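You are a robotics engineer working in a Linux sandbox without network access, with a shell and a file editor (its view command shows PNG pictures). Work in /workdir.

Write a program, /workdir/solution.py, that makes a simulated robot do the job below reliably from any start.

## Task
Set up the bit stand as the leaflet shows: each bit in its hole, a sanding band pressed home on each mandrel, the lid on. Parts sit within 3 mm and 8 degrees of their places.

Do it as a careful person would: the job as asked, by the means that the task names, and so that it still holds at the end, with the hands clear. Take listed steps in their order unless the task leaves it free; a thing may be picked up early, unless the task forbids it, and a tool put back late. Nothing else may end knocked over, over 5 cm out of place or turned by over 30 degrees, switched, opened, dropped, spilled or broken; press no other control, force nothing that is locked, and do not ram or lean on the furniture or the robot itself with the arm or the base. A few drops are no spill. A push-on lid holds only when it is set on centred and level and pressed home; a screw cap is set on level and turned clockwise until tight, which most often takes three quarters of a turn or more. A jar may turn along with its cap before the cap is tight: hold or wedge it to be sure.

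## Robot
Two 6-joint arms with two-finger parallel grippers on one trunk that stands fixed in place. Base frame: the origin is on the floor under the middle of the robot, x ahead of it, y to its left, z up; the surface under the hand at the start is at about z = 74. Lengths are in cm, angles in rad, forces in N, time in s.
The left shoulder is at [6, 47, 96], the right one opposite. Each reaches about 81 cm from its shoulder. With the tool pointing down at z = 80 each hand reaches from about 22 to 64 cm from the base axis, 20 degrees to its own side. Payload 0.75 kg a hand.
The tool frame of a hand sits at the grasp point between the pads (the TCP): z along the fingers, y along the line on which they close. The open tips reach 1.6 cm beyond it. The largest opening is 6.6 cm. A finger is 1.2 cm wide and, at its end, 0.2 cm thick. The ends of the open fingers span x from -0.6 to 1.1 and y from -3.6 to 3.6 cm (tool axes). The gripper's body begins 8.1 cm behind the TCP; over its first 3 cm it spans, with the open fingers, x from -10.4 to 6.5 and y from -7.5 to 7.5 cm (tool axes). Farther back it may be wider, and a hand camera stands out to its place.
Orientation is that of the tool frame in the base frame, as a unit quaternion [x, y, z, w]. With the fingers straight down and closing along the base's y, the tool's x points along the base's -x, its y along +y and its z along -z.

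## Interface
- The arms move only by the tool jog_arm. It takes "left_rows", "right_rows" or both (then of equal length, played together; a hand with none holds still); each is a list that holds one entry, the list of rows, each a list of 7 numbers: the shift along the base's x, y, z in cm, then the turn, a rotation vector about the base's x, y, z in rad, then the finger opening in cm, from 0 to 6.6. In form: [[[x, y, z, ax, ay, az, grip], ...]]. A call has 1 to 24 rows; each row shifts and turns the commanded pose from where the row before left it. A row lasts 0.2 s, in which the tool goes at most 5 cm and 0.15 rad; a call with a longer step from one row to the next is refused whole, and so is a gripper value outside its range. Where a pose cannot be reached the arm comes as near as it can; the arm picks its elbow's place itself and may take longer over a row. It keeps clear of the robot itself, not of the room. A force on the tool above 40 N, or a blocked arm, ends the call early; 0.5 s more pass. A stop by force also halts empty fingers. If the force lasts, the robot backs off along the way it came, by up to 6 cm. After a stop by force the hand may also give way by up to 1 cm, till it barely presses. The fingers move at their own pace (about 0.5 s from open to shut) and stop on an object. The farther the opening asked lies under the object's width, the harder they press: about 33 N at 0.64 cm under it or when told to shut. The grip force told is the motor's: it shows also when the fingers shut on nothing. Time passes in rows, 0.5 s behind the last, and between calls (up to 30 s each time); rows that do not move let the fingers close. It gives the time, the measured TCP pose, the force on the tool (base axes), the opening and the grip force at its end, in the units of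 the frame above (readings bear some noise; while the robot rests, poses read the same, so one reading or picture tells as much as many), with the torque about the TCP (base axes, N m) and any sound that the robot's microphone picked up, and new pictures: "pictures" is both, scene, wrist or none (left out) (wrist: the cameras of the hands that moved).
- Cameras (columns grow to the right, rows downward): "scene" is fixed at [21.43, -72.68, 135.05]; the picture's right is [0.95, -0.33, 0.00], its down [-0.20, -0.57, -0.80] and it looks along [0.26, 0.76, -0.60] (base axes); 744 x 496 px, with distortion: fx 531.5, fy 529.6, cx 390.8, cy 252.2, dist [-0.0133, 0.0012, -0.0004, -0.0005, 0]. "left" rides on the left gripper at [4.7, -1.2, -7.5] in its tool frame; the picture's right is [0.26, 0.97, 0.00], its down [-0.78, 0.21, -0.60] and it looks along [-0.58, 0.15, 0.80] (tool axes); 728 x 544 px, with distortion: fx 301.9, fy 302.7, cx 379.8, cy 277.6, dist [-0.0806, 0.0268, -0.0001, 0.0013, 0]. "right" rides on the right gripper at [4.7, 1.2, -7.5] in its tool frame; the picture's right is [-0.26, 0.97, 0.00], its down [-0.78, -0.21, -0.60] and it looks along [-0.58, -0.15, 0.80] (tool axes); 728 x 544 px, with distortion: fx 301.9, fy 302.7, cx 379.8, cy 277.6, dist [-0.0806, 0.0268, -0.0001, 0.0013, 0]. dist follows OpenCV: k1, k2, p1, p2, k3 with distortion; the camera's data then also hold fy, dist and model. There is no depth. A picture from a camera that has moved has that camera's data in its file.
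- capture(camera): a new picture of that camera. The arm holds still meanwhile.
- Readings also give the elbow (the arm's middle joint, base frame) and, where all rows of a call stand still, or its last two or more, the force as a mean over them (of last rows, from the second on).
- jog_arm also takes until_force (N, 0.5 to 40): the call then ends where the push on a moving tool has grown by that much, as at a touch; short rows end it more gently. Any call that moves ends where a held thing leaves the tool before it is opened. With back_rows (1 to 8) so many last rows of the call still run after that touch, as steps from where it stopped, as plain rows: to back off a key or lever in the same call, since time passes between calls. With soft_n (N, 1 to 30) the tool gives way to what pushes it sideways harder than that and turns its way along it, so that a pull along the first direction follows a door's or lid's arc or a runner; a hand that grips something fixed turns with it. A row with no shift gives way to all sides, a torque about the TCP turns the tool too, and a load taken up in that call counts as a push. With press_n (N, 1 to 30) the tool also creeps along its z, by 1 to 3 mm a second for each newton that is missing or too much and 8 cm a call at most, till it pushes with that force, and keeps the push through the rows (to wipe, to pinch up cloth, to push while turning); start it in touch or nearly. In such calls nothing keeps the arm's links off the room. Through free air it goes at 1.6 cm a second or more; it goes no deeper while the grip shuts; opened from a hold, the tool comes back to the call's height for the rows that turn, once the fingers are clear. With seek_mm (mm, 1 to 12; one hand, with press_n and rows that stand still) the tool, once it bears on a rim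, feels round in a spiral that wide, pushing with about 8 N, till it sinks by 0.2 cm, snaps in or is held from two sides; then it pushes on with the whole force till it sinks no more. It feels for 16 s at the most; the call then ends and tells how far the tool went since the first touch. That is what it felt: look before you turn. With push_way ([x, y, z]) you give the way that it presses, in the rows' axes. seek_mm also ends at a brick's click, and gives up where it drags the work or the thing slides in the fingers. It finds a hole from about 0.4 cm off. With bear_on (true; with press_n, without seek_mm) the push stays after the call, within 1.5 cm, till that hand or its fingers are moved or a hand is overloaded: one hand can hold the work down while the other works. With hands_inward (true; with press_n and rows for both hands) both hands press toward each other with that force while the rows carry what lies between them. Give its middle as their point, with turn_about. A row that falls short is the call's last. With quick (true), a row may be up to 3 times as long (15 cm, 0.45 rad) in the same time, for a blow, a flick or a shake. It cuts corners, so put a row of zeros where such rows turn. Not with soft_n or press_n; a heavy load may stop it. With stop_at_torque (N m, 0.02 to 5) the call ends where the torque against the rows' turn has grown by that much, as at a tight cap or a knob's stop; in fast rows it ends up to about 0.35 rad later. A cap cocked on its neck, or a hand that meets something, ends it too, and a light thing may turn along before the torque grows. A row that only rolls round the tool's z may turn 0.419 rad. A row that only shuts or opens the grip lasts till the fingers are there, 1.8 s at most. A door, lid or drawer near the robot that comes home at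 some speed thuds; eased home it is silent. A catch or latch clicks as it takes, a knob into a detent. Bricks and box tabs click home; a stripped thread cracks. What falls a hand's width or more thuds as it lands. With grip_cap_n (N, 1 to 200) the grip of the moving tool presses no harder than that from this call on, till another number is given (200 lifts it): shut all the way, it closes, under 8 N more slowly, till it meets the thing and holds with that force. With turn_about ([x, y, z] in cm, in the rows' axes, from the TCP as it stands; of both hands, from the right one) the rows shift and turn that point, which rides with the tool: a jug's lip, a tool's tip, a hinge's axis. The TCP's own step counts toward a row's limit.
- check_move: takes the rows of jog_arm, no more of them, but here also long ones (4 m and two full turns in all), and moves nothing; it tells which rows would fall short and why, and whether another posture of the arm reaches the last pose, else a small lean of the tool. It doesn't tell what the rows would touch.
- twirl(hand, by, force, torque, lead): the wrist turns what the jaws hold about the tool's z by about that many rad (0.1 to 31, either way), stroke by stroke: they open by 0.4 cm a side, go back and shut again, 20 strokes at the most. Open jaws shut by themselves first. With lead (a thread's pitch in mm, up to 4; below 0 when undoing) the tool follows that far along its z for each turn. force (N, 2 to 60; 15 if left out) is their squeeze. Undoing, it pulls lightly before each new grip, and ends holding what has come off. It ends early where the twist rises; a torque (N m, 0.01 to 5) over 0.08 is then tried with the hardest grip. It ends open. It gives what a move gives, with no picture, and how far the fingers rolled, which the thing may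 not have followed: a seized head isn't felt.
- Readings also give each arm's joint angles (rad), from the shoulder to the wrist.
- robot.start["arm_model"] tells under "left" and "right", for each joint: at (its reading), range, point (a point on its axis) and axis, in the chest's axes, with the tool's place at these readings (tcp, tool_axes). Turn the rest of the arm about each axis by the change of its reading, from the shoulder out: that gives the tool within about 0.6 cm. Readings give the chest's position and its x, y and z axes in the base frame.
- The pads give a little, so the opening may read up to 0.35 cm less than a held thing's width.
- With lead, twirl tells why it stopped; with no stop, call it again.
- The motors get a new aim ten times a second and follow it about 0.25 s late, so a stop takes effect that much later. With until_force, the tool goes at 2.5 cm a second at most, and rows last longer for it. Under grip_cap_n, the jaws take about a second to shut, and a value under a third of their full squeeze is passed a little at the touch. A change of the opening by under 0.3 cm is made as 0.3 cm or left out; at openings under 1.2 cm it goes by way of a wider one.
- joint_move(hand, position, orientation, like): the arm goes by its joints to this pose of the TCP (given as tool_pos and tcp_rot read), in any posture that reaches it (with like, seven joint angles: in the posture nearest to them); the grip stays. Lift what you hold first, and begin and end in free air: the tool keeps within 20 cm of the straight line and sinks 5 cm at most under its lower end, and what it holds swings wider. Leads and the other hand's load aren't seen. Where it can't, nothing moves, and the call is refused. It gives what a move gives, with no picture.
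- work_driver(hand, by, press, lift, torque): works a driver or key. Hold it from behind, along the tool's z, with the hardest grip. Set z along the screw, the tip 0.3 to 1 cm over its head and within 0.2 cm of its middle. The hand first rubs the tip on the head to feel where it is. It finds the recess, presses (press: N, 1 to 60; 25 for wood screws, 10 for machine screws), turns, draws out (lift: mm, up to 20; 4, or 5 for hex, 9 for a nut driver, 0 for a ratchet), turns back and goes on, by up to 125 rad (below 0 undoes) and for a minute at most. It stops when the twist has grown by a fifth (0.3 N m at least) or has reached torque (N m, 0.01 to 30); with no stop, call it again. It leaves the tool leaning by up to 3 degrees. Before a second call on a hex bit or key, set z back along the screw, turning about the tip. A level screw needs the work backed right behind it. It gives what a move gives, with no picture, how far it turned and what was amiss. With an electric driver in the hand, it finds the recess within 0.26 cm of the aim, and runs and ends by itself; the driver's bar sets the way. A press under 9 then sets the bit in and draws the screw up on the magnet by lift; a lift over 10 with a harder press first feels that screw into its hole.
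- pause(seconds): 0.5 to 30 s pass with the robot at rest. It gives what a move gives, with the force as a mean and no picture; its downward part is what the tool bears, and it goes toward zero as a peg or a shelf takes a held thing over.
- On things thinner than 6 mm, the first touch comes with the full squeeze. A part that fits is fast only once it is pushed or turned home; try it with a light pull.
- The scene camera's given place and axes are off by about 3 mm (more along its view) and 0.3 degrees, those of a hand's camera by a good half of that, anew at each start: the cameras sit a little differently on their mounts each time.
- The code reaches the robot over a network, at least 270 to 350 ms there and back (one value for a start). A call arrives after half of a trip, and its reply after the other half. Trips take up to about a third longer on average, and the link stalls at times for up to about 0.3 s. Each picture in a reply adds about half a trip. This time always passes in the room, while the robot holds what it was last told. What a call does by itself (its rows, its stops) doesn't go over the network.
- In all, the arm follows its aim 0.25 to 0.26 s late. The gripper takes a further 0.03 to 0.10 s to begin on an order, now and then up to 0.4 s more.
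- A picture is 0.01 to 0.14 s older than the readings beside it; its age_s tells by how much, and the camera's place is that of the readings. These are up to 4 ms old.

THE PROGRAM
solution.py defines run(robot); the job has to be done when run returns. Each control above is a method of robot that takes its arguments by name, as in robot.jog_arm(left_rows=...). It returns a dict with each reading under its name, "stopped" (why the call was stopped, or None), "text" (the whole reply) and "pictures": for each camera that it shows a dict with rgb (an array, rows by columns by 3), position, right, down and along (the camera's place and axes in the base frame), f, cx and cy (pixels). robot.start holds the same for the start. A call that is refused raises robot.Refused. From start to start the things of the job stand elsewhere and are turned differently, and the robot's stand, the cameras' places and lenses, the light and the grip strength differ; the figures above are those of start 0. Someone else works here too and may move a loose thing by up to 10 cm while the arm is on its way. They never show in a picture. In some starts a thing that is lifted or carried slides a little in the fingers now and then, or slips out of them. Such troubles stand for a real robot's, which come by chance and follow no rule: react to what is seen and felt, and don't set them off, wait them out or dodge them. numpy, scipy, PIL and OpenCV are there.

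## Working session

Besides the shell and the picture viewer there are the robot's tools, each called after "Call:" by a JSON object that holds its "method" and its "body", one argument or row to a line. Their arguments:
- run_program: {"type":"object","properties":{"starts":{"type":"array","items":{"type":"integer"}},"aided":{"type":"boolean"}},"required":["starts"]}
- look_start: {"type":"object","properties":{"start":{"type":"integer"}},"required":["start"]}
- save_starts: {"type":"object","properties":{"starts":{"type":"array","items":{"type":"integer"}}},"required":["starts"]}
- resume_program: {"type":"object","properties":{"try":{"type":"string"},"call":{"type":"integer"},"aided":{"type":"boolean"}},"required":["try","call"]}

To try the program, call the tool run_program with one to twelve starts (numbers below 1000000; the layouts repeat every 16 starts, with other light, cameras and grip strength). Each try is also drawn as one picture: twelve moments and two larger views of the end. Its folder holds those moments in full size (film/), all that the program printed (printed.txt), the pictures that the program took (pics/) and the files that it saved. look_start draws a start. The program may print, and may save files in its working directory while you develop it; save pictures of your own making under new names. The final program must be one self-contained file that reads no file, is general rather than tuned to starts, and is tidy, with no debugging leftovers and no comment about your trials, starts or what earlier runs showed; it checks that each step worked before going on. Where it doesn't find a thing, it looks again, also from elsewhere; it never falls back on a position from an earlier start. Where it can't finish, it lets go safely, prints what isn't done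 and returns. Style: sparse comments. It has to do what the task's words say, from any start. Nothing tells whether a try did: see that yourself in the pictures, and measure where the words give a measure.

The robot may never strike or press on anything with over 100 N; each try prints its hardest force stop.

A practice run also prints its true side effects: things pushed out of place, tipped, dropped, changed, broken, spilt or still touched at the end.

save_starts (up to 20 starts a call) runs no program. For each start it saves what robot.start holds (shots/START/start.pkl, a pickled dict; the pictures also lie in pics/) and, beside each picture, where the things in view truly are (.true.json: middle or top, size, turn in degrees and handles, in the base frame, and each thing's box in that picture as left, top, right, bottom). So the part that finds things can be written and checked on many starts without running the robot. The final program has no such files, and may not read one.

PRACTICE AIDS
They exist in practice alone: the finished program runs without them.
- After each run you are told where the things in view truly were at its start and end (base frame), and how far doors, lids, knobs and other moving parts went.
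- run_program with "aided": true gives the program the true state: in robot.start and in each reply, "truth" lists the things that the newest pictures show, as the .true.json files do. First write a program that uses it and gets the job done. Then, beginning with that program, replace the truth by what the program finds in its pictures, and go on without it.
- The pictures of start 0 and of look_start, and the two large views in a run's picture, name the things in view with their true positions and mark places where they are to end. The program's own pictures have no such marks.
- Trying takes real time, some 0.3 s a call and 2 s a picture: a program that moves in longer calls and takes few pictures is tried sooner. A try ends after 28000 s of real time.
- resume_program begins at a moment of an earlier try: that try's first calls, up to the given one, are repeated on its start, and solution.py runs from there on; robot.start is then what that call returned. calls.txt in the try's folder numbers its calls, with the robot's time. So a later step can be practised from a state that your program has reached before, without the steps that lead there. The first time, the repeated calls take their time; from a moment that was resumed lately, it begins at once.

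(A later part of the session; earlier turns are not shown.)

```bash
cd /workdir && ls runs | tail -8 && for s in 25 26 28 30; do echo "== $s"; grep -E "offset|centre|HELDREG|ROCK|SABOTAGED|PICKED|GAVE UP|LOST|Trying again|STOP" runs/053_start$s/out.txt | cut -c1-170 | head -60; done
```

```text
052_start29
052_start30
052_start31
053_start25
053_start26
053_start28
053_start30
zz_replay
== 25
   offset polisher [-1.23  1.4   0.76] 0.76 #9
   offset polisher [-1.5   1.82  1.1 ] 0.83 #10
   offset polisher [-1.61  2.19  1.22] 0.83 #11
   centre [-0.49  0.65  0.74] [-0.49  0.65  0.74] 0
   centre [-0.49  4.85  0.74] [ 3.31 -0.37  3.49] 7
  SABOTAGED -0.42 [([50.7, 26.7, 75.2], -93.0, 0)]
   offset polisher [-0.94  0.22  0.88] 0.63 #12
   offset polisher [-1.13  0.38  0.99] 0.63 #13
   offset polisher [-0.83  0.42  0.47] 0.62 #14
   centre [ 0.91 -0.51 -1.18] [ 0.91 -0.51 -1.18] 0
  HELDREG True [ 0.11 -0.08 -0.14] [([50.7, 26.7, 75.2], -93.0, 0)] [ 1.7 -0.8 -4.5]
  HELDREG True [ 0.03 -0.34 -0.16] [([50.7, 26.7, 75.2], -93.0, 0)] [ 2.4 -0.8 -4.4]
  PICKED [([50.7, 26.7, 75.2], -93.0, 0)]
   offset mandrel [ 0.61 -0.17 -0.39] 0.91 #15
   offset mandrel [ 0.67 -0.31  0.27] 0.89 #16
   offset mandrel [ 0.36 -0.32  0.71] 0.90 #17
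   centre [ 1.81 -1.07 -0.04] [ 1.51 -0.43  0.76] 2
   centre [ 1.51 -4.63  0.76] [0.39 0.36 0.54] 4
  SABOTAGED 0.42 [([50.9, 26.7, 75.2], -92.0, 0)]
   offset mandrel [ 1.03 -0.21  0.15] 0.87 #18
   offset mandrel [ 1.02 -0.46  0.61] 0.82 #19
   offset mandrel [-0.11  0.59  0.97] 0.81 #20
   centre [-0.74 -0.95  0.5 ] [ 0.05 -0.4   0.96] 2
  HELDREG True [ 0.29 -0.07  0.02] [([50.9, 26.7, 75.2], -92.0, 0)] [ 0.9 -0.9 -4.1]
  HELDREG True [ 0.29 -0.31 -0.21] [([50.9, 26.7, 75.2], -92.0, 0)] [ 0.7 -0.8 -3.7]
  PICKED [([50.9, 26.7, 75.2], -92.0, 0)]
   offset mandrel [ 0.49 -1.02 -0.06] 0.87 #21
   offset mandrel [ 0.76 -1.03  0.22] 0.91 #22
   offset mandrel [-0.75  0.51  1.47] 0.74 #23
   centre [-0.41 -1.24  1.39] [ 1.93 -0.41  2.77] 2
   offset mandrel [-0.31 -0.04  0.73] 0.75 #24
   centre [ 1.82 -0.34 -0.8 ] [ 1.82 -0.34 -0.8 ] 0
   centre [ 1.82 -4.54 -0.8 ] [ 3.93  0.32 -0.83] 5
  SABOTAGED 0.42 [([51.1, 26.8, 75.2], -93.0, 0)]
   offset mandrel [ 0.7  -1.38  0.76] 0.89 #25
   offset mandrel [ 0.97 -1.04  0.83] 0.85 #26
   offset mandrel [ 0.85 -1.23  1.15] 0.87 #27
   centre [ 1.59 -1.87 -0.7 ] [ 3.59  0.48 -0.32] 3
   offset mandrel [-0.42  0.08  1.52] 0.72 #28
   centre [-0.34 -0.92  2.88] [2.09 0.34 4.65] 5
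   offset mandrel [-0.09 -0.25  1.11] 0.81 #29
   centre [ 0.71  0.01 -0.53] [ 0.71  0.01 -0.53] 0
  HELDREG True [ 0.32 -0.24 -0.2 ] [([51.1, 26.8, 75.2], -93.0, 0)] [ 0.  -0.3 -3.9]
  HELDREG True [ 0.9  -0.29 -1.12] [([51.1, 26.8, 75.2], -93.0, 0)] [-0.1 -0.4 -4.5]
  PICKED [([51.1, 26.8, 75.2], -93.0, 0)]
   offset carbide [ 0.52 -0.15  0.08] 0.81 #30
   offset carbide [ 0.39 -0.11  0.39] 0.81 #31
   offset carbide [0.37 0.01 0.64] 0.87 #32
   centre [ 1.17 -1.24 -0.16] [ 2.01 -0.33  0.64] 2
  HELDREG True [-1.4  -0.34 -0.47] [([51.2, 26.8, 75.2], -94.0, 0)] [ 1.1 -0.6 -3.6]
  HELDREG True [-1.34 -0.38 -0.69] [([51.2, 26.8, 75.2], -94.0, 0)] [ 3.1 -0.9 -3.2]
  PICKED [([51.2, 26.8, 75.2], -94.0, 0)]
   offset mandrel [ 0.53 -0.79 -0.24] 0.84 #33
   offset mandrel [-0.28  0.64  0.48] 0.84 #34
   offset mandrel [0.05 0.18 0.19] 0.83 #35
   centre [ 2.03  0.58 -0.91] [ 2.03  0.58 -0.91] 0
   offset mandrel [0.02 0.13 0.16] 0.82 #36
   centre [ 0.21 -1.31 -0.44] [ 0.6  -0.52  1.06] 2
   centre [ 0.6  -4.72  1.06] [ 0.81 -0.44  1.02] 3
  SABOTAGED 0.42 [([51.4, 26.8, 75.2], -93.0, 0)]
== 26
   offset polisher [-1.14  0.44  0.36] 0.65 #8
   offset polisher [-1.91  0.74  0.59] 0.77 #9
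   offset polisher [-1.43  0.85  0.34] 0.62 #10
   centre [2.   0.43 0.1 ] [2.   0.43 0.1 ] 0
   centre [2.   4.63 0.1 ] [2.88 0.47 0.82] 3
  SABOTAGED -0.42 [([50.2, 27.3, 75.2], -89.0, 0)]
   offset polisher [-1.46 -0.95 -0.26] 0.70 #11
   offset polisher [-1.7  -1.07  0.28] 0.59 #12
   offset polisher [-1.13 -0.88 -0.29] 0.65 #13
   centre [ 1.85 -0.21 -1.72] [ 1.85 -0.21 -1.72] 0
   offset polisher [-0.98 -0.9  -0.5 ] 0.65 #14
   centre [ 1.2   0.48 -0.6 ] [ 1.2   0.48 -0.6 ] 0
  HELDREG True [-0.94  1.1   0.72] [([50.3, 27.3, 75.2], -88.0, 0)] [ 2.6 -1.6 -4.7]
  HELDREG True [-0.57  0.38 -0.54] [([50.3, 27.3, 75.2], -88.0, 0)] [ 5.7 -3.5 -4.1]
  PICKED [([50.3, 27.3, 75.2], -88.0, 0)]
   offset mandrel [ 0.99  1.01 -0.43] 0.72 #15
   offset mandrel [ 1.11  0.36 -0.32] 0.66 #16
   offset mandrel [ 0.52  0.07 -0.36] 0.45 #17
   centre [0.97 0.15 0.82] [0.97 0.15 0.82] 0
   centre [ 0.97 -4.05  0.82] [ 2.71 -0.39  1.26] 5
  SABOTAGED 0.42 [([50.4, 27.3, 75.2], -88.0, 0)]
   offset mandrel [ 1.3   0.76 -0.07] 0.67 #18
   offset mandrel [ 1.4   0.39 -0.08] 0.56 #19
   offset mandrel [ 0.58  0.52 -0.32] 0.43 #20
   centre [ 0.33  0.13 -0.51] [ 0.33  0.13 -0.51] 0
  HELDREG True [-0.9  -0.6  -0.77] [([50.5, 27.3, 75.2], -87.0, 0)] [ 1.6 -0.6 -4.9]
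  HELDREG True [-1.28 -0.12 -0.23] [([50.5, 27.3, 75.2], -87.0, 0)] [-0.8  0.8 -3.8]
  PICKED [([50.5, 27.3, 75.2], -87.0, 0)]
   offset mandrel [ 0.17 -1.62  0.33] 0.82 #21
   offset mandrel [-0.06 -1.48  0.7 ] 0.86 #22
   offset mandrel [-1.32 -0.34  1.84] 0.73 #23
   centre [ 1.12 -0.16  1.91] [ 1.12 -0.16  1.91] 0
   offset mandrel [-1.57 -0.23  2.04] 0.75 #24
   centre [ 1.47 -1.1  -0.29] [2.48 0.51 1.21] 2
   offset mandrel [-1.05 -0.85  1.17] 0.77 #25
   centre [ 0.5  -0.42 -1.08] [ 0.5  -0.42 -1.08] 0
   centre [ 0.5  -4.62 -1.08] [ 5.15 -0.09  1.47] 7
  SABOTAGED 0.42 [([50.7, 27.4, 75.2], -88.0, 0)]
   offset mandrel [ 0.02 -2.29  1.19] 0.65 #26
   offset mandrel [ 0.   -1.83  1.34] 0.74 #27
   offset mandrel [-0.37 -1.77  0.71] 0.58 #28
   centre [ 0.65 -0.5  -0.52] [ 0.65 -0.5  -0.52] 0
   STOP stopped in row 1 (left hand): the force on the tool passed its limit at 40 N (the readings are from after the stop); the commanded pose is now the measured one
  HELDREG True [-0.47  0.61  0.03] [([50.8, 27.4, 75.2], -88.0, 0)] [ 0.8  0.5 -4.7]
  HELDREG True [-0.18  0.05 -0.33] [([50.8, 27.4, 75.2], -88.0, 0)] [ 1.2 -0.2 -3.9]
  PICKED [([50.8, 27.4, 75.2], -88.0, 0)]
   offset carbide [ 0.64 -1.68  0.46] 0.75 #29
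   offset carbide [ 0.44 -1.88  0.32] 0.53 #30
   offset carbide [ 0.03 -2.08  1.01] 0.46 #31
   centre [1.5  0.01 0.25] [1.5  0.01 0.25] 0
  HELDREG True [-3.63  0.19  0.01] [([51.0, 27.3, 75.2], -89.0, 0)] [ 4.7 -1.7 -4.6]
  HELDREG True [-3.63  0.19  0.01] [([51.0, 27.3, 75.2], -89.0, 0)] [ 4.7 -1.7 -4.6]
  HELDREG True [-2.52  0.45 -1.04] [([51.0, 27.3, 75.2], -89.0, 0)] [ 4.5 -1.6 -4. ]
  HELDREG True [-2.52  0.45 -1.04] [([51.0, 27.3, 75.2], -89.0, 0)] [ 4.5 -1.6 -4. ]
  PICKED [([51.0, 27.3, 75.2], -89.0, 0)]
   offset mandrel [-0.63 -1.31  0.12] 0.53 #32
   offset mandrel [-0.04 -1.66 -0.86] 0.61 #33
   offset mandrel [ 0.29 -1.64 -0.89] 0.68 #34
   centre [ 1.53 -1.21 -0.51] [1.42 0.2  0.3 ] 2
   centre [ 1.42 -4.    0.3 ] [ 1.11 -0.41  0.47] 2
== 28
   offset polisher [-1.1   0.63  0.47] 0.82 #9
   offset polisher [-1.31  1.31  0.55] 0.80 #10
   offset polisher [-1.62  1.22  0.5 ] 0.78 #11
   centre [ 0.52 -0.56  0.82] [ 0.52 -0.56  0.82] 0
   centre [0.52 3.64 0.82] [2.89 0.62 2.98] 4
  SABOTAGED -0.42 [([49.4, 31.7, 75.2], -88.0, 0)]
   offset polisher [-0.18  0.49  0.79] 0.79 #12
   offset polisher [-0.78  1.54  1.2 ] 0.78 #13
   offset polisher [-1.03  1.37  0.9 ] 0.89 #14
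   centre [ 1.16 -1.45 -0.44] [ 1.91 -0.17  0.5 ] 2
  HELDREG True [-0.34  0.26  0.12] [([49.4, 31.7, 75.2], -88.0, 0)] [ 1.2  0.2 -4.3]
  HELDREG True [-0.44  1.02  0.03] [([49.4, 31.7, 75.2], -88.0, 0)] [ 3.9 -1.5 -4. ]
  PICKED [([49.4, 31.7, 75.2], -88.0, 0)]
   offset mandrel [ 0.38 -0.34 -0.38] 0.93 #15
   offset mandrel [ 0.47 -0.62 -0.17] 0.90 #16
   offset mandrel [-0.98  1.02  0.95] 0.88 #17
   centre [-0.66  0.83  2.35] [ 0.9  -0.48  3.31] 3
   offset mandrel [-0.46  0.65  0.73] 0.84 #18
   centre [ 0.99  0.26 -0.53] [ 0.99  0.26 -0.53] 0
   centre [ 0.99 -3.94 -0.53] [ 3.66 -0.53  0.31] 5
  SABOTAGED 0.42 [([49.6, 31.7, 75.2], -88.0, 0)]
   offset mandrel [ 1.13 -0.34  0.34] 0.87 #19
   offset mandrel [0.59 0.45 0.56] 0.69 #20
   offset mandrel [0.43 0.68 0.49] 0.72 #21
   centre [1.51 0.22 0.78] [1.51 0.22 0.78] 0
  HELDREG True [-0.15  0.06 -0.33] [([49.6, 31.7, 75.2], -87.0, 0)] [ 0.4 -0.8 -3.7]
  HELDREG True [-0.24  0.67  0.02] [([49.6, 31.7, 75.2], -87.0, 0)] [ 0.8 -0.7 -5. ]
  PICKED [([49.6, 31.7, 75.2], -87.0, 0)]
   offset mandrel [ 0.29 -0.63  0.09] 0.92 #22
   offset mandrel [ 0.29 -0.6   0.16] 0.91 #23
   offset mandrel [-0.85  0.66  0.79] 0.80 #24
   centre [-0.52 -0.44  1.38] [-0.52 -0.44  1.38] 0
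   centre [-0.52 -4.64  1.38] [1.97 0.14 3.35] 6
  SABOTAGED 0.42 [([49.8, 31.8, 75.2], -88.0, 0)]
   offset mandrel [1.48 0.2  0.12] 0.65 #25
   offset mandrel [1.04 0.85 0.04] 0.66 #26
   offset mandrel [ 0.09  0.42 -0.2 ] 0.51 #27
   centre [ 0.15  1.02 -0.9 ] [ 1.44  0.18 -0.78] 2
  HELDREG True [ 1.22 -0.55 -0.29] [([49.7, 31.8, 75.2], -88.0, 0)] [ 0.7 -0.9 -5. ]
  HELDREG True [ 1.19 -0.09 -0.59] [([49.7, 31.8, 75.2], -88.0, 0)] [ 0.2 -0.1 -4.9]
  PICKED [([49.7, 31.8, 75.2], -88.0, 0)]
   offset carbide [ 0.41  0.01 -0.19] 0.86 #28
   offset carbide [-0.09 -0.25  0.23] 0.92 #29
   offset carbide [-0.15 -0.33  0.34] 0.87 #30
   centre [ 0.28  0.07 -0.61] [ 0.28  0.07 -0.61] 0
  HELDREG True [ 1.49 -0.04 -0.44] [([49.6, 31.8, 75.2], -87.0, 0)] [ 2.8 -1.3 -3.9]
  HELDREG True [ 2.94 -0.12 -0.48] [([49.5, 31.8, 75.2], -87.0, 0)] [ 0.9 -0.8 -4.4]
  PICKED [([49.5, 31.8, 75.2], -87.0, 0)]
   offset mandrel [ 0.04 -0.35  0.06] 0.85 #31
   offset mandrel [ 0.53 -0.64 -0.44] 0.88 #32
   offset mandrel [ 0.85 -0.85 -0.49] 0.90 #33
   centre [ 1.94 -0.25 -0.17] [ 1.94 -0.25 -0.17] 0
   centre [ 1.94 -4.45 -0.17] [1.85 0.3  0.71] 5
  SABOTAGED 0.42 [([49.7, 31.9, 75.2], -86.0, 0)]
   offset mandrel [-0.1  -1.24  0.73] 0.71 #34
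   offset mandrel [-0.37 -0.78  0.27] 0.52 #35
   offset mandrel [-0.58 -0.62  0.32] 0.51 #36
   centre [0.83 0.02 1.06] [0.83 0.02 1.06] 0
  HELDREG True [ 0.33  0.15 -0.22] [([49.7, 31.9, 75.2], -86.0, 0)] [ 1.8 -0.7 -3.9]
  HELDREG True [ 0.3  -0.01 -0.1 ] [([49.7, 31.9, 75.2], -86.0, 0)] [ 2.7 -0.1 -4.1]
== 30
   offset polisher [-1.12  0.64  0.44] 0.73 #9
   offset polisher [-1.4   0.81  0.85] 0.78 #10
   offset polisher [-0.52  0.51  0.31] 0.67 #11
   centre [ 2.66 -0.08 -1.19] [ 2.66 -0.08 -1.19] 0
   offset polisher [0.14 0.48 0.27] 0.71 #12
   centre [ 0.87  0.34 -0.96] [ 0.87  0.34 -0.96] 0
   centre [ 0.87  4.54 -0.96] [ 1.06  0.42 -0.6 ] 4
  SABOTAGED -0.42 [([49.1, 26.4, 75.2], -90.0, 0)]
   offset polisher [0.13 0.2  0.57] 0.75 #13
   offset polisher [0.18 0.25 0.53] 0.74 #14
   offset polisher [-0.06  0.46  1.07] 0.80 #15
   centre [ 0.45 -0.23  0.83] [ 0.45 -0.23  0.83] 0
  HELDREG True [-1.04  0.3  -0.11] [([49.1, 26.4, 75.2], -90.0, 0)] [ 3.4 -1.8 -3.5]
  HELDREG True [-0.89  0.3  -0.36] [([49.1, 26.4, 75.2], -90.0, 0)] [ 4.1 -2.9 -4.5]
  PICKED [([49.1, 26.4, 75.2], -90.0, 0)]
   offset mandrel [ 0.18 -0.09 -0.16] 0.73 #16
   offset mandrel [ 0.19 -0.24 -0.32] 0.84 #17
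   offset mandrel [ 0.2  -0.33 -0.26] 0.91 #18
   centre [1.69 0.34 0.9 ] [1.69 0.34 0.9 ] 0
   centre [ 1.69 -3.86  0.9 ] [ 1.43 -0.42  1.93] 4
  SABOTAGED 0.42 [([49.2, 26.5, 75.2], -90.0, 0)]
   offset mandrel [-0.26 -1.32  0.05] 0.77 #19
   offset mandrel [-0.47 -1.24 -0.02] 0.71 #20
   offset mandrel [-0.18 -1.45 -0.25] 0.58 #21
   centre [ 1.83 -0.05 -0.38] [ 1.83 -0.05 -0.38] 0
  HELDREG True [-1.32  0.77 -0.23] [([49.3, 26.4, 75.2], -90.0, 0)] [ 2.4 -1.7 -4.8]
  HELDREG True [-1.42  0.92 -0.4 ] [([49.3, 26.4, 75.2], -90.0, 0)] [ 5.4 -1.1 -4. ]
  PICKED [([49.3, 26.4, 75.2], -90.0, 0)]
   offset mandrel [ 0.19 -1.13  0.19] 0.84 #22
   offset mandrel [ 0.16 -1.43  0.45] 0.83 #23
   offset mandrel [-0.55 -0.29  1.06] 0.76 #24
   centre [-0.86 -0.82  1.85] [-0.02  0.18  1.56] 2
   centre [-0.02 -4.02  1.56] [-0.02 -0.08  1.97] 3
  SABOTAGED 0.42 [([49.5, 26.5, 75.2], -90.0, 0)]
   offset mandrel [-0.46 -0.79 -0.17] 0.72 #25
   offset mandrel [-0.16 -1.47 -0.08] 0.83 #26
   offset mandrel [-1.44  0.05  1.07] 0.83 #27
   centre [-0.79 -0.25  1.94] [-0.79 -0.25  1.94] 0
  HELDREG True [ 0.38 -0.28  0.07] [([49.5, 26.5, 75.2], -90.0, 0)] [ 2.   0.  -4.4]
  HELDREG True [ 0.61 -0.18 -0.14] [([49.5, 26.5, 75.2], -90.0, 0)] [ 0.5 -0.4 -4.2]
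  PICKED [([49.5, 26.5, 75.2], -90.0, 0)]
   offset carbide [ 1.43  0.84 -0.27] 0.72 #28
   offset carbide [ 0.76  0.58 -0.07] 0.52 #29
   offset carbide [0.93 1.02 0.32] 0.69 #30
   centre [ 0.84 -1.71  0.82] [ 1.05 -0.66  2.52] 3
   offset carbide [0.74 1.39 0.53] 0.60 #31
   centre [-0.12 -2.24  0.5 ] [ 2.62 -0.28 -0.05] 3
   offset carbide [0.73 1.59 0.58] 0.64 #32
   centre [ 0.74 -1.23  0.  ] [ 1.7  -0.57  1.78] 4
  HELDREG True [-1.23 -0.62  0.22] [([49.6, 26.6, 75.2], -91.0, 0)] [ 0.6 -0.9 -4.4]
  HELDREG True [-1.55 -0.64 -0.05] [([49.6, 26.6, 75.2], -91.0, 0)] [ 0.6 -0.2 -3.8]
  PICKED [([49.6, 26.6, 75.2], -91.0, 0)]
   offset mandrel [-0.52 -1.02 -0.15] 0.62 #33
   offset mandrel [-0.32 -1.43 -0.77] 0.65 #34
   offset mandrel [-0.03 -1.53 -0.85] 0.69 #35
   centre [-0.42 -0.25  1.28] [-0.42 -0.25  1.28] 0
   centre [-0.42 -4.45  1.28] [-0.66 -0.64  1.5 ] 4
  SABOTAGED 0.42 [([49.6, 26.6, 75.2], -91.0, 0)]
   offset mandrel [-0.47 -1.28 -0.15] 0.70 #36
   offset mandrel [-0.18 -1.6  -0.59] 0.72 #37
```

```bash
cd /workdir && for s in 25 26 28 30; do echo "== $s"; grep -cE "PICKED" runs/053_start$s/out.txt; grep -E "ROCK|GAVE UP|LOST|Trying again|STOP" runs/053_start$s/out.txt | cut -c1-170; done; wc -l src/*.py; cat src/d_arm.py
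```

```text
== 25
8
== 26
8
   STOP stopped in row 1 (left hand): the force on the tool passed its limit at 40 N (the readings are from after the stop); the commanded pose is now the measured one
== 28
8
== 30
8
    89 src/a_geometry.py
   136 src/b_shapes.py
   165 src/c_view.py
   259 src/d_arm.py
   209 src/e_world.py
   219 src/f_find.py
   363 src/g_scene.py
   526 src/h_handling.py
   216 src/i_job.py
  2182 total
# ---------------------------------------------------------------- arms

class Trouble(Exception):
    pass


class Blocked(Trouble):
    pass


UPPER_ARM, FOREARM, HAND = np.array([5.955, 0, 30.0]), 30.0, 19.972
LOW = np.array([-3.0, -1.7, 0.1, -2.9, 0.12, -2.97])
HIGH = np.array([3.0, 1.19, 2.65, 2.9, 2.12, 2.97])
PLAY = np.array([0.0024, 0.012, 0.0065, 0.003, 0.004, 0.003])
STIFFNESS = 23000.0
TIP = np.array([0.35, 0, 1.55])
WIDE = 6.6


class Arm:
    """One arm. Poses are true ones: the readings with the joints' offsets added."""

    def __init__(self, link, side):
        self.link, self.side = link, side
        self.sign = -1 if side == 'left' else 1
        self.shoulder = np.array([6, -47 * self.sign, 0]) + np.round(link.reply['chest position'], 1)
        self.offsets = np.zeros(6)
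        self.bias = np.zeros(3)
        self.aim_p, self.aim_R = self.read('tool_pos'), stance(0, 0)
        self.grip = WIDE
        self.held = self.taken = self.up = None
        self.setbacks = 0
        self.free = 0.0
        self.slack = np.zeros(6)
        picture = link.reply['pictures'][side]
        R = Rotation.from_quat(self.read('tcp_rot')).as_matrix()
        self.cam_R = Rotation.from_matrix(R.T @ np.array([picture[k] for k in ('right', 'down', 'along')]).T).as_matrix()
        self.cam_p = (picture['position'] - self.read('tool_pos')) @ R
        self.seat_camera(picture)

    def read(self, name):
        return np.array(self.link.reply[f'{self.side}_{name}'], float)

    def width(self):
        return float(self.read('grip_width'))

    def joints(self):
        return np.delete(self.read('joint angles'), 2)

    def forward(self, q):
        """Tool position and axes, and a point and an axis for each joint."""
        R1 = rz(self.sign * q[0])
        elbow = self.shoulder + R1 @ ry(q[1]) @ UPPER_ARM
        R3 = R1 @ ry(q[1] + q[2])
        wrist = elbow + FOREARM * R3[:, 2]
        R4 = R3 @ rz(self.sign * q[3])
        R = R4 @ ry(q[4]) @ rz(self.sign * q[5])
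        points = np.array([self.shoulder, self.shoulder, elbow, wrist, wrist, wrist])
        axes = np.array([self.sign * UP, R1[:, 1], R1[:, 1], self.sign * R3[:, 2], R4[:, 1], self.sign * R[:, 2]])
        return wrist + HAND * R[:, 2], R, points, axes

    def inverse(self, p, R):
        d = p - HAND * R[:, 2] - self.shoulder
        upper, crook = norm(UPPER_ARM), np.arctan2(UPPER_ARM[0], UPPER_ARM[2])
        bend = np.arccos(np.clip((d @ d - upper ** 2 - FOREARM ** 2) / (2 * upper * FOREARM), -1, 1))
        lean = np.arctan2(norm(d[:2]), d[2]) - np.arctan2(FOREARM * np.sin(bend), upper + FOREARM * np.cos(bend)) - crook
        M = (rz(bearing(d)) @ ry(lean + bend + crook)).T @ R
        return np.array([self.sign * bearing(d), lean, bend + crook, self.sign * np.arctan2(M[1, 2], M[0, 2]),
                         np.arccos(np.clip(M[2, 2], -1, 1)), self.sign * np.arctan2(M[2, 1], -M[2, 0])])

    def ease(self, p, R):
        """How comfortably a pose is reached: 1 is easy, below 0 is out of reach."""
        q = self.inverse(p, R) - self.offsets
        return min(1.0, (q[2] - 0.55) / 0.4, (q[4] - 0.2) / 0.25, (np.minimum(q - LOW, HIGH - q) / 0.15).min())

    def heading(self, point):
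        return bearing(point - self.shoulder)

    def pose(self):
        q = self.joints()
        p, R = self.forward(q + self.offsets)[:2]
        return p + self.read('tool_pos') - self.forward(q)[0] + self.bias, R

    def point(self, local):
        p, R = self.pose()
        return p + R @ local

    def command(self, p, R):
        """The joint command under which the tool comes down to rest at a true pose."""
        lever = norm((p - 10 * R[:, 2] - self.shoulder)[:2])
        return self.inverse(p, R) - self.offsets - [0, 0.00066 * lever - 0.038, -0.007, 0, 0.022, 0]

    def send(self, rows, **options):
        """Plays rows, and tells why they were stopped if they were."""
        for k in range(0, len(rows), 24):
            part = [[float(v) for v in row] for row in rows[k:k + 24]]
            lag = self.lag()
            stopped = self.link.jog(**{f'{self.side}_rows': [part]}, **options)
            if stopped:
                self.aim_p = self.read('tool_pos')
                self.aim_R = Rotation.from_quat(self.read('tcp_rot')).as_matrix()
                self.slack = np.zeros(6)
                return stopped
            for row in part:
                self.aim_p, self.aim_R = self.aim_p + row[:3], turn(row[3:6]) @ self.aim_R
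            self.slack = np.clip(self.slack + self.lag() - lag, -PLAY, PLAY)
        return None

    def lag(self):
        return self.inverse(self.aim_p, self.aim_R) - self.joints()

    def rows_through(self, poses):
        rows, p0, R0 = [], self.aim_p, self.aim_R
        for p, R in poses:
            step = np.round(np.r_[p - p0, rotvec(R @ R0.T)], 9)
            n = int(max(norm(step[:3]) / 4.5, norm(step[3:]) / 0.14)) + 1
            rows += [[*step / n, self.grip]] * n
            p0, R0 = p, R
        return rows

    def rows_along(self, *moves, step=0.5):
        rows = []
        for move in moves:
            n = int(norm(move) / step) + 1
            rows += [[*np.asarray(move) / n, 0, 0, 0, self.grip]] * n
        return rows

    def shift(self, *moves, step=0.5, **options):
        return self.send(self.rows_along(*moves, step=step), **options)

    def lift(self, height, step=0.5):
        """Rises straight, taking up the joints' play first."""
        goal = self.point(TIP) + height * UP
        q, shoulder = self.inverse(self.aim_p, self.aim_R), self.joints()[1]
        q += 1.7 * PLAY * np.clip((self.inverse(self.aim_p + UP, self.aim_R) - q) / 0.004, -1, 1)
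        for _ in range(9):
            if self.send(self.rows_through([self.forward(q)[:2]])) or self.joints()[1] < shoulder - 0.0012:
                break
            q[1] -= 0.004
        self.climb(goal, step)

    def climb(self, goal, step=0.5):
        start = self.point(TIP)[2]
        for _ in range(int((goal[2] - start) / step) + 8):
            miss = goal - self.point(TIP)
            rise = min(miss[2], step if self.point(TIP)[2] - start < 1.0 else 1.5)
            if miss[2] < 0.25 or self.shift(np.r_[np.clip(0.6 * miss[:2], -0.3, 0.3), rise]):
                break

    def swivel(self, S, about, shift=0.0):
        """Turns the tool by S about one of its points, and shifts it."""
        return self.send(self.rows_through([(self.aim_p + shift + (np.eye(3) - S) @ self.aim_R @ about, S @ self.aim_R)]))

    def sink(self, local, goal, force=5.0, step=0.15, patience=0, steer=None):
        """Steps a point of the tool straight down to a goal. Tells whether it got there before the push grew by force.
        With patience, it feels about for that many steps under that push. steer gives the turn that is still wanted."""
        across = self.sign * rz(self.heading(goal))[:, 1] * norm((goal - self.shoulder)[:2])
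        felt = 0
        for _ in range(60 + patience):
            miss = goal + min(0.008 * felt, 0.08) * rz(0.5 * felt)[:, 0] - self.point(local)
            if miss[2] > -0.04:
                return True
            move = np.r_[np.clip(0.5 * miss[:2], -0.25, 0.25), max(-step if miss[2] > -1.6 else -0.3, miss[2] - 0.05)]
            way = np.clip(miss @ unit(across) / 0.06, -1, 1)
            move += way * across * max(0.8 * PLAY[0] - np.sign(way) * self.slack[0], 0)
            if self.push() > force:
                felt += 1
                move[2] = 0.1 * (self.push() > force + 3)
            twist = rotvec(steer()) + min(0.001 * felt, 0.012) * np.sin(0.8 * felt) * UP if steer else np.zeros(3)
            S = turn(np.clip(0.5 * twist, -0.01, 0.01) * (norm(twist) > 0.005))
            if felt > patience or norm(self.aim_p - self.read('tool_pos')) > 4 or self.swivel(S, local, move):
                break
        return False

    def centre(self, local, goal):
        """Nudges a point of the tool along the fingers' closing line until it is level with a goal."""
        for _ in range(10):
            line = self.pose()[1][:, 1]
            miss = (goal - self.point(local)) @ line
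            if abs(miss) < 0.07 or self.shift(np.clip(0.8 * miss, -0.15, 0.15) * line):
                break

    def rock(self, local):
        """Leans the tool a little to every side about one of its points."""
        p, R = self.aim_p, self.aim_R
        leans = [turn(0.06 * rz(a)[:, 0]) for a in np.arange(9) * np.pi / 2] + [np.eye(3)]
        self.send(self.rows_through([(p + (np.eye(3) - S) @ R @ local, S @ R) for S in leans for _ in range(2)]))

    def press(self, local, force):
        """Bears straight down with a point of the tool, up to a force. Ends early when something snaps home."""
        start, way = self.point(local), [(self.aim_p, self.aim_R)]
        _, _, points, axes = self.forward(self.joints())
        strain = -np.cross(axes, start - points)[:, 2] / STIFFNESS
        for _ in range(int(force)):
            miss = start - self.point(local)
            if self.link.snapped or self.push() > force or miss[2] > 1:
                break
            p, R = self.forward(self.inverse(self.aim_p, self.aim_R) + 1.6 * strain)[:2]
            way.append((p + np.clip(0.6 * miss, -0.25, 0.25) * [1, 1, 0], R))
            if self.send(self.rows_through(way[-1:] * 2)):
                return
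        for pose in way[::-3] + way[:1]:
            if self.push() < 3 or self.send(self.rows_through([pose])):
                break

    def rise(self, height):
        """Lifts the tool and lets it down a little, so that it is ready to sink again."""
        self.lift(height + 0.7)
        self.shift(-1.6 * UP)
        self.tare()

    def tare(self):
        self.free = self.read('contact_force')[2]

    def push(self):
        return self.read('contact_force')[2] - self.free

    def set_grip(self, opening, **options):
        self.grip = opening
        self.send([[0, 0, 0, 0, 0, 0, opening]] * 3, **options)
        return self.width()

    def camera(self, p, R):
        return R @ self.cam_R, p + R @ self.cam_p

    def seat_camera(self, picture):
        """Finds the camera's seat on its mount from the outline of the fingers."""
        view = View(picture, self.cam_R, self.cam_p)
        height, width = view.hidden.shape
        view.hidden[int(0.8 * height):] = view.hidden[:, :width // 5] = view.hidden[:, -width // 6:] = 1
        wedges = Shape(finger_pieces(self.width())[::3])
        x, score, _, _ = fit([view], wedges, lambda x: (wedges.V - view.o - x[:3]) @ turn(x[3:]) + view.o,
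                             [0.2] * 3 + [0.003] * 3, reaches=(20, 14, 9, 5, 3, 2, 2))
        if score > 0.8:
            self.cam_p, self.cam_R = self.cam_p + x[:3], turn(x[3:]) @ self.cam_R
        self.lens = View(picture, self.cam_R, self.cam_p)
        pixels = self.lens.rgb[:height // 3:4, ::4].reshape(-1, 3)
        self.gain = 190 / np.median(pixels[pixels.sum(1) > np.percentile(pixels.sum(1), 40)], axis=0)


class Link:
    """The robot, with its newest readings."""

    def __init__(self, robot):
        self.robot, self.reply, self.snapped = robot, robot.start, False

    def jog(self, **arguments):
        try:
            self.reply = self.robot.jog_arm(**arguments)
        except self.robot.Refused as reason:
            raise Trouble(f'a move was refused: {reason}')
        self.snapped |= any(sound in str(self.reply.get('heard')) for sound in ('snap', 'click'))
        return self.reply['stopped']

    def pictures(self, arms):
        self.jog(pictures='wrist', **{f'{arm.side}_rows': [[[0, 0, 0, 0, 0, 0, arm.grip]]] for arm in arms})
        return [self.reply['pictures'][arm.side] for arm in arms]
```

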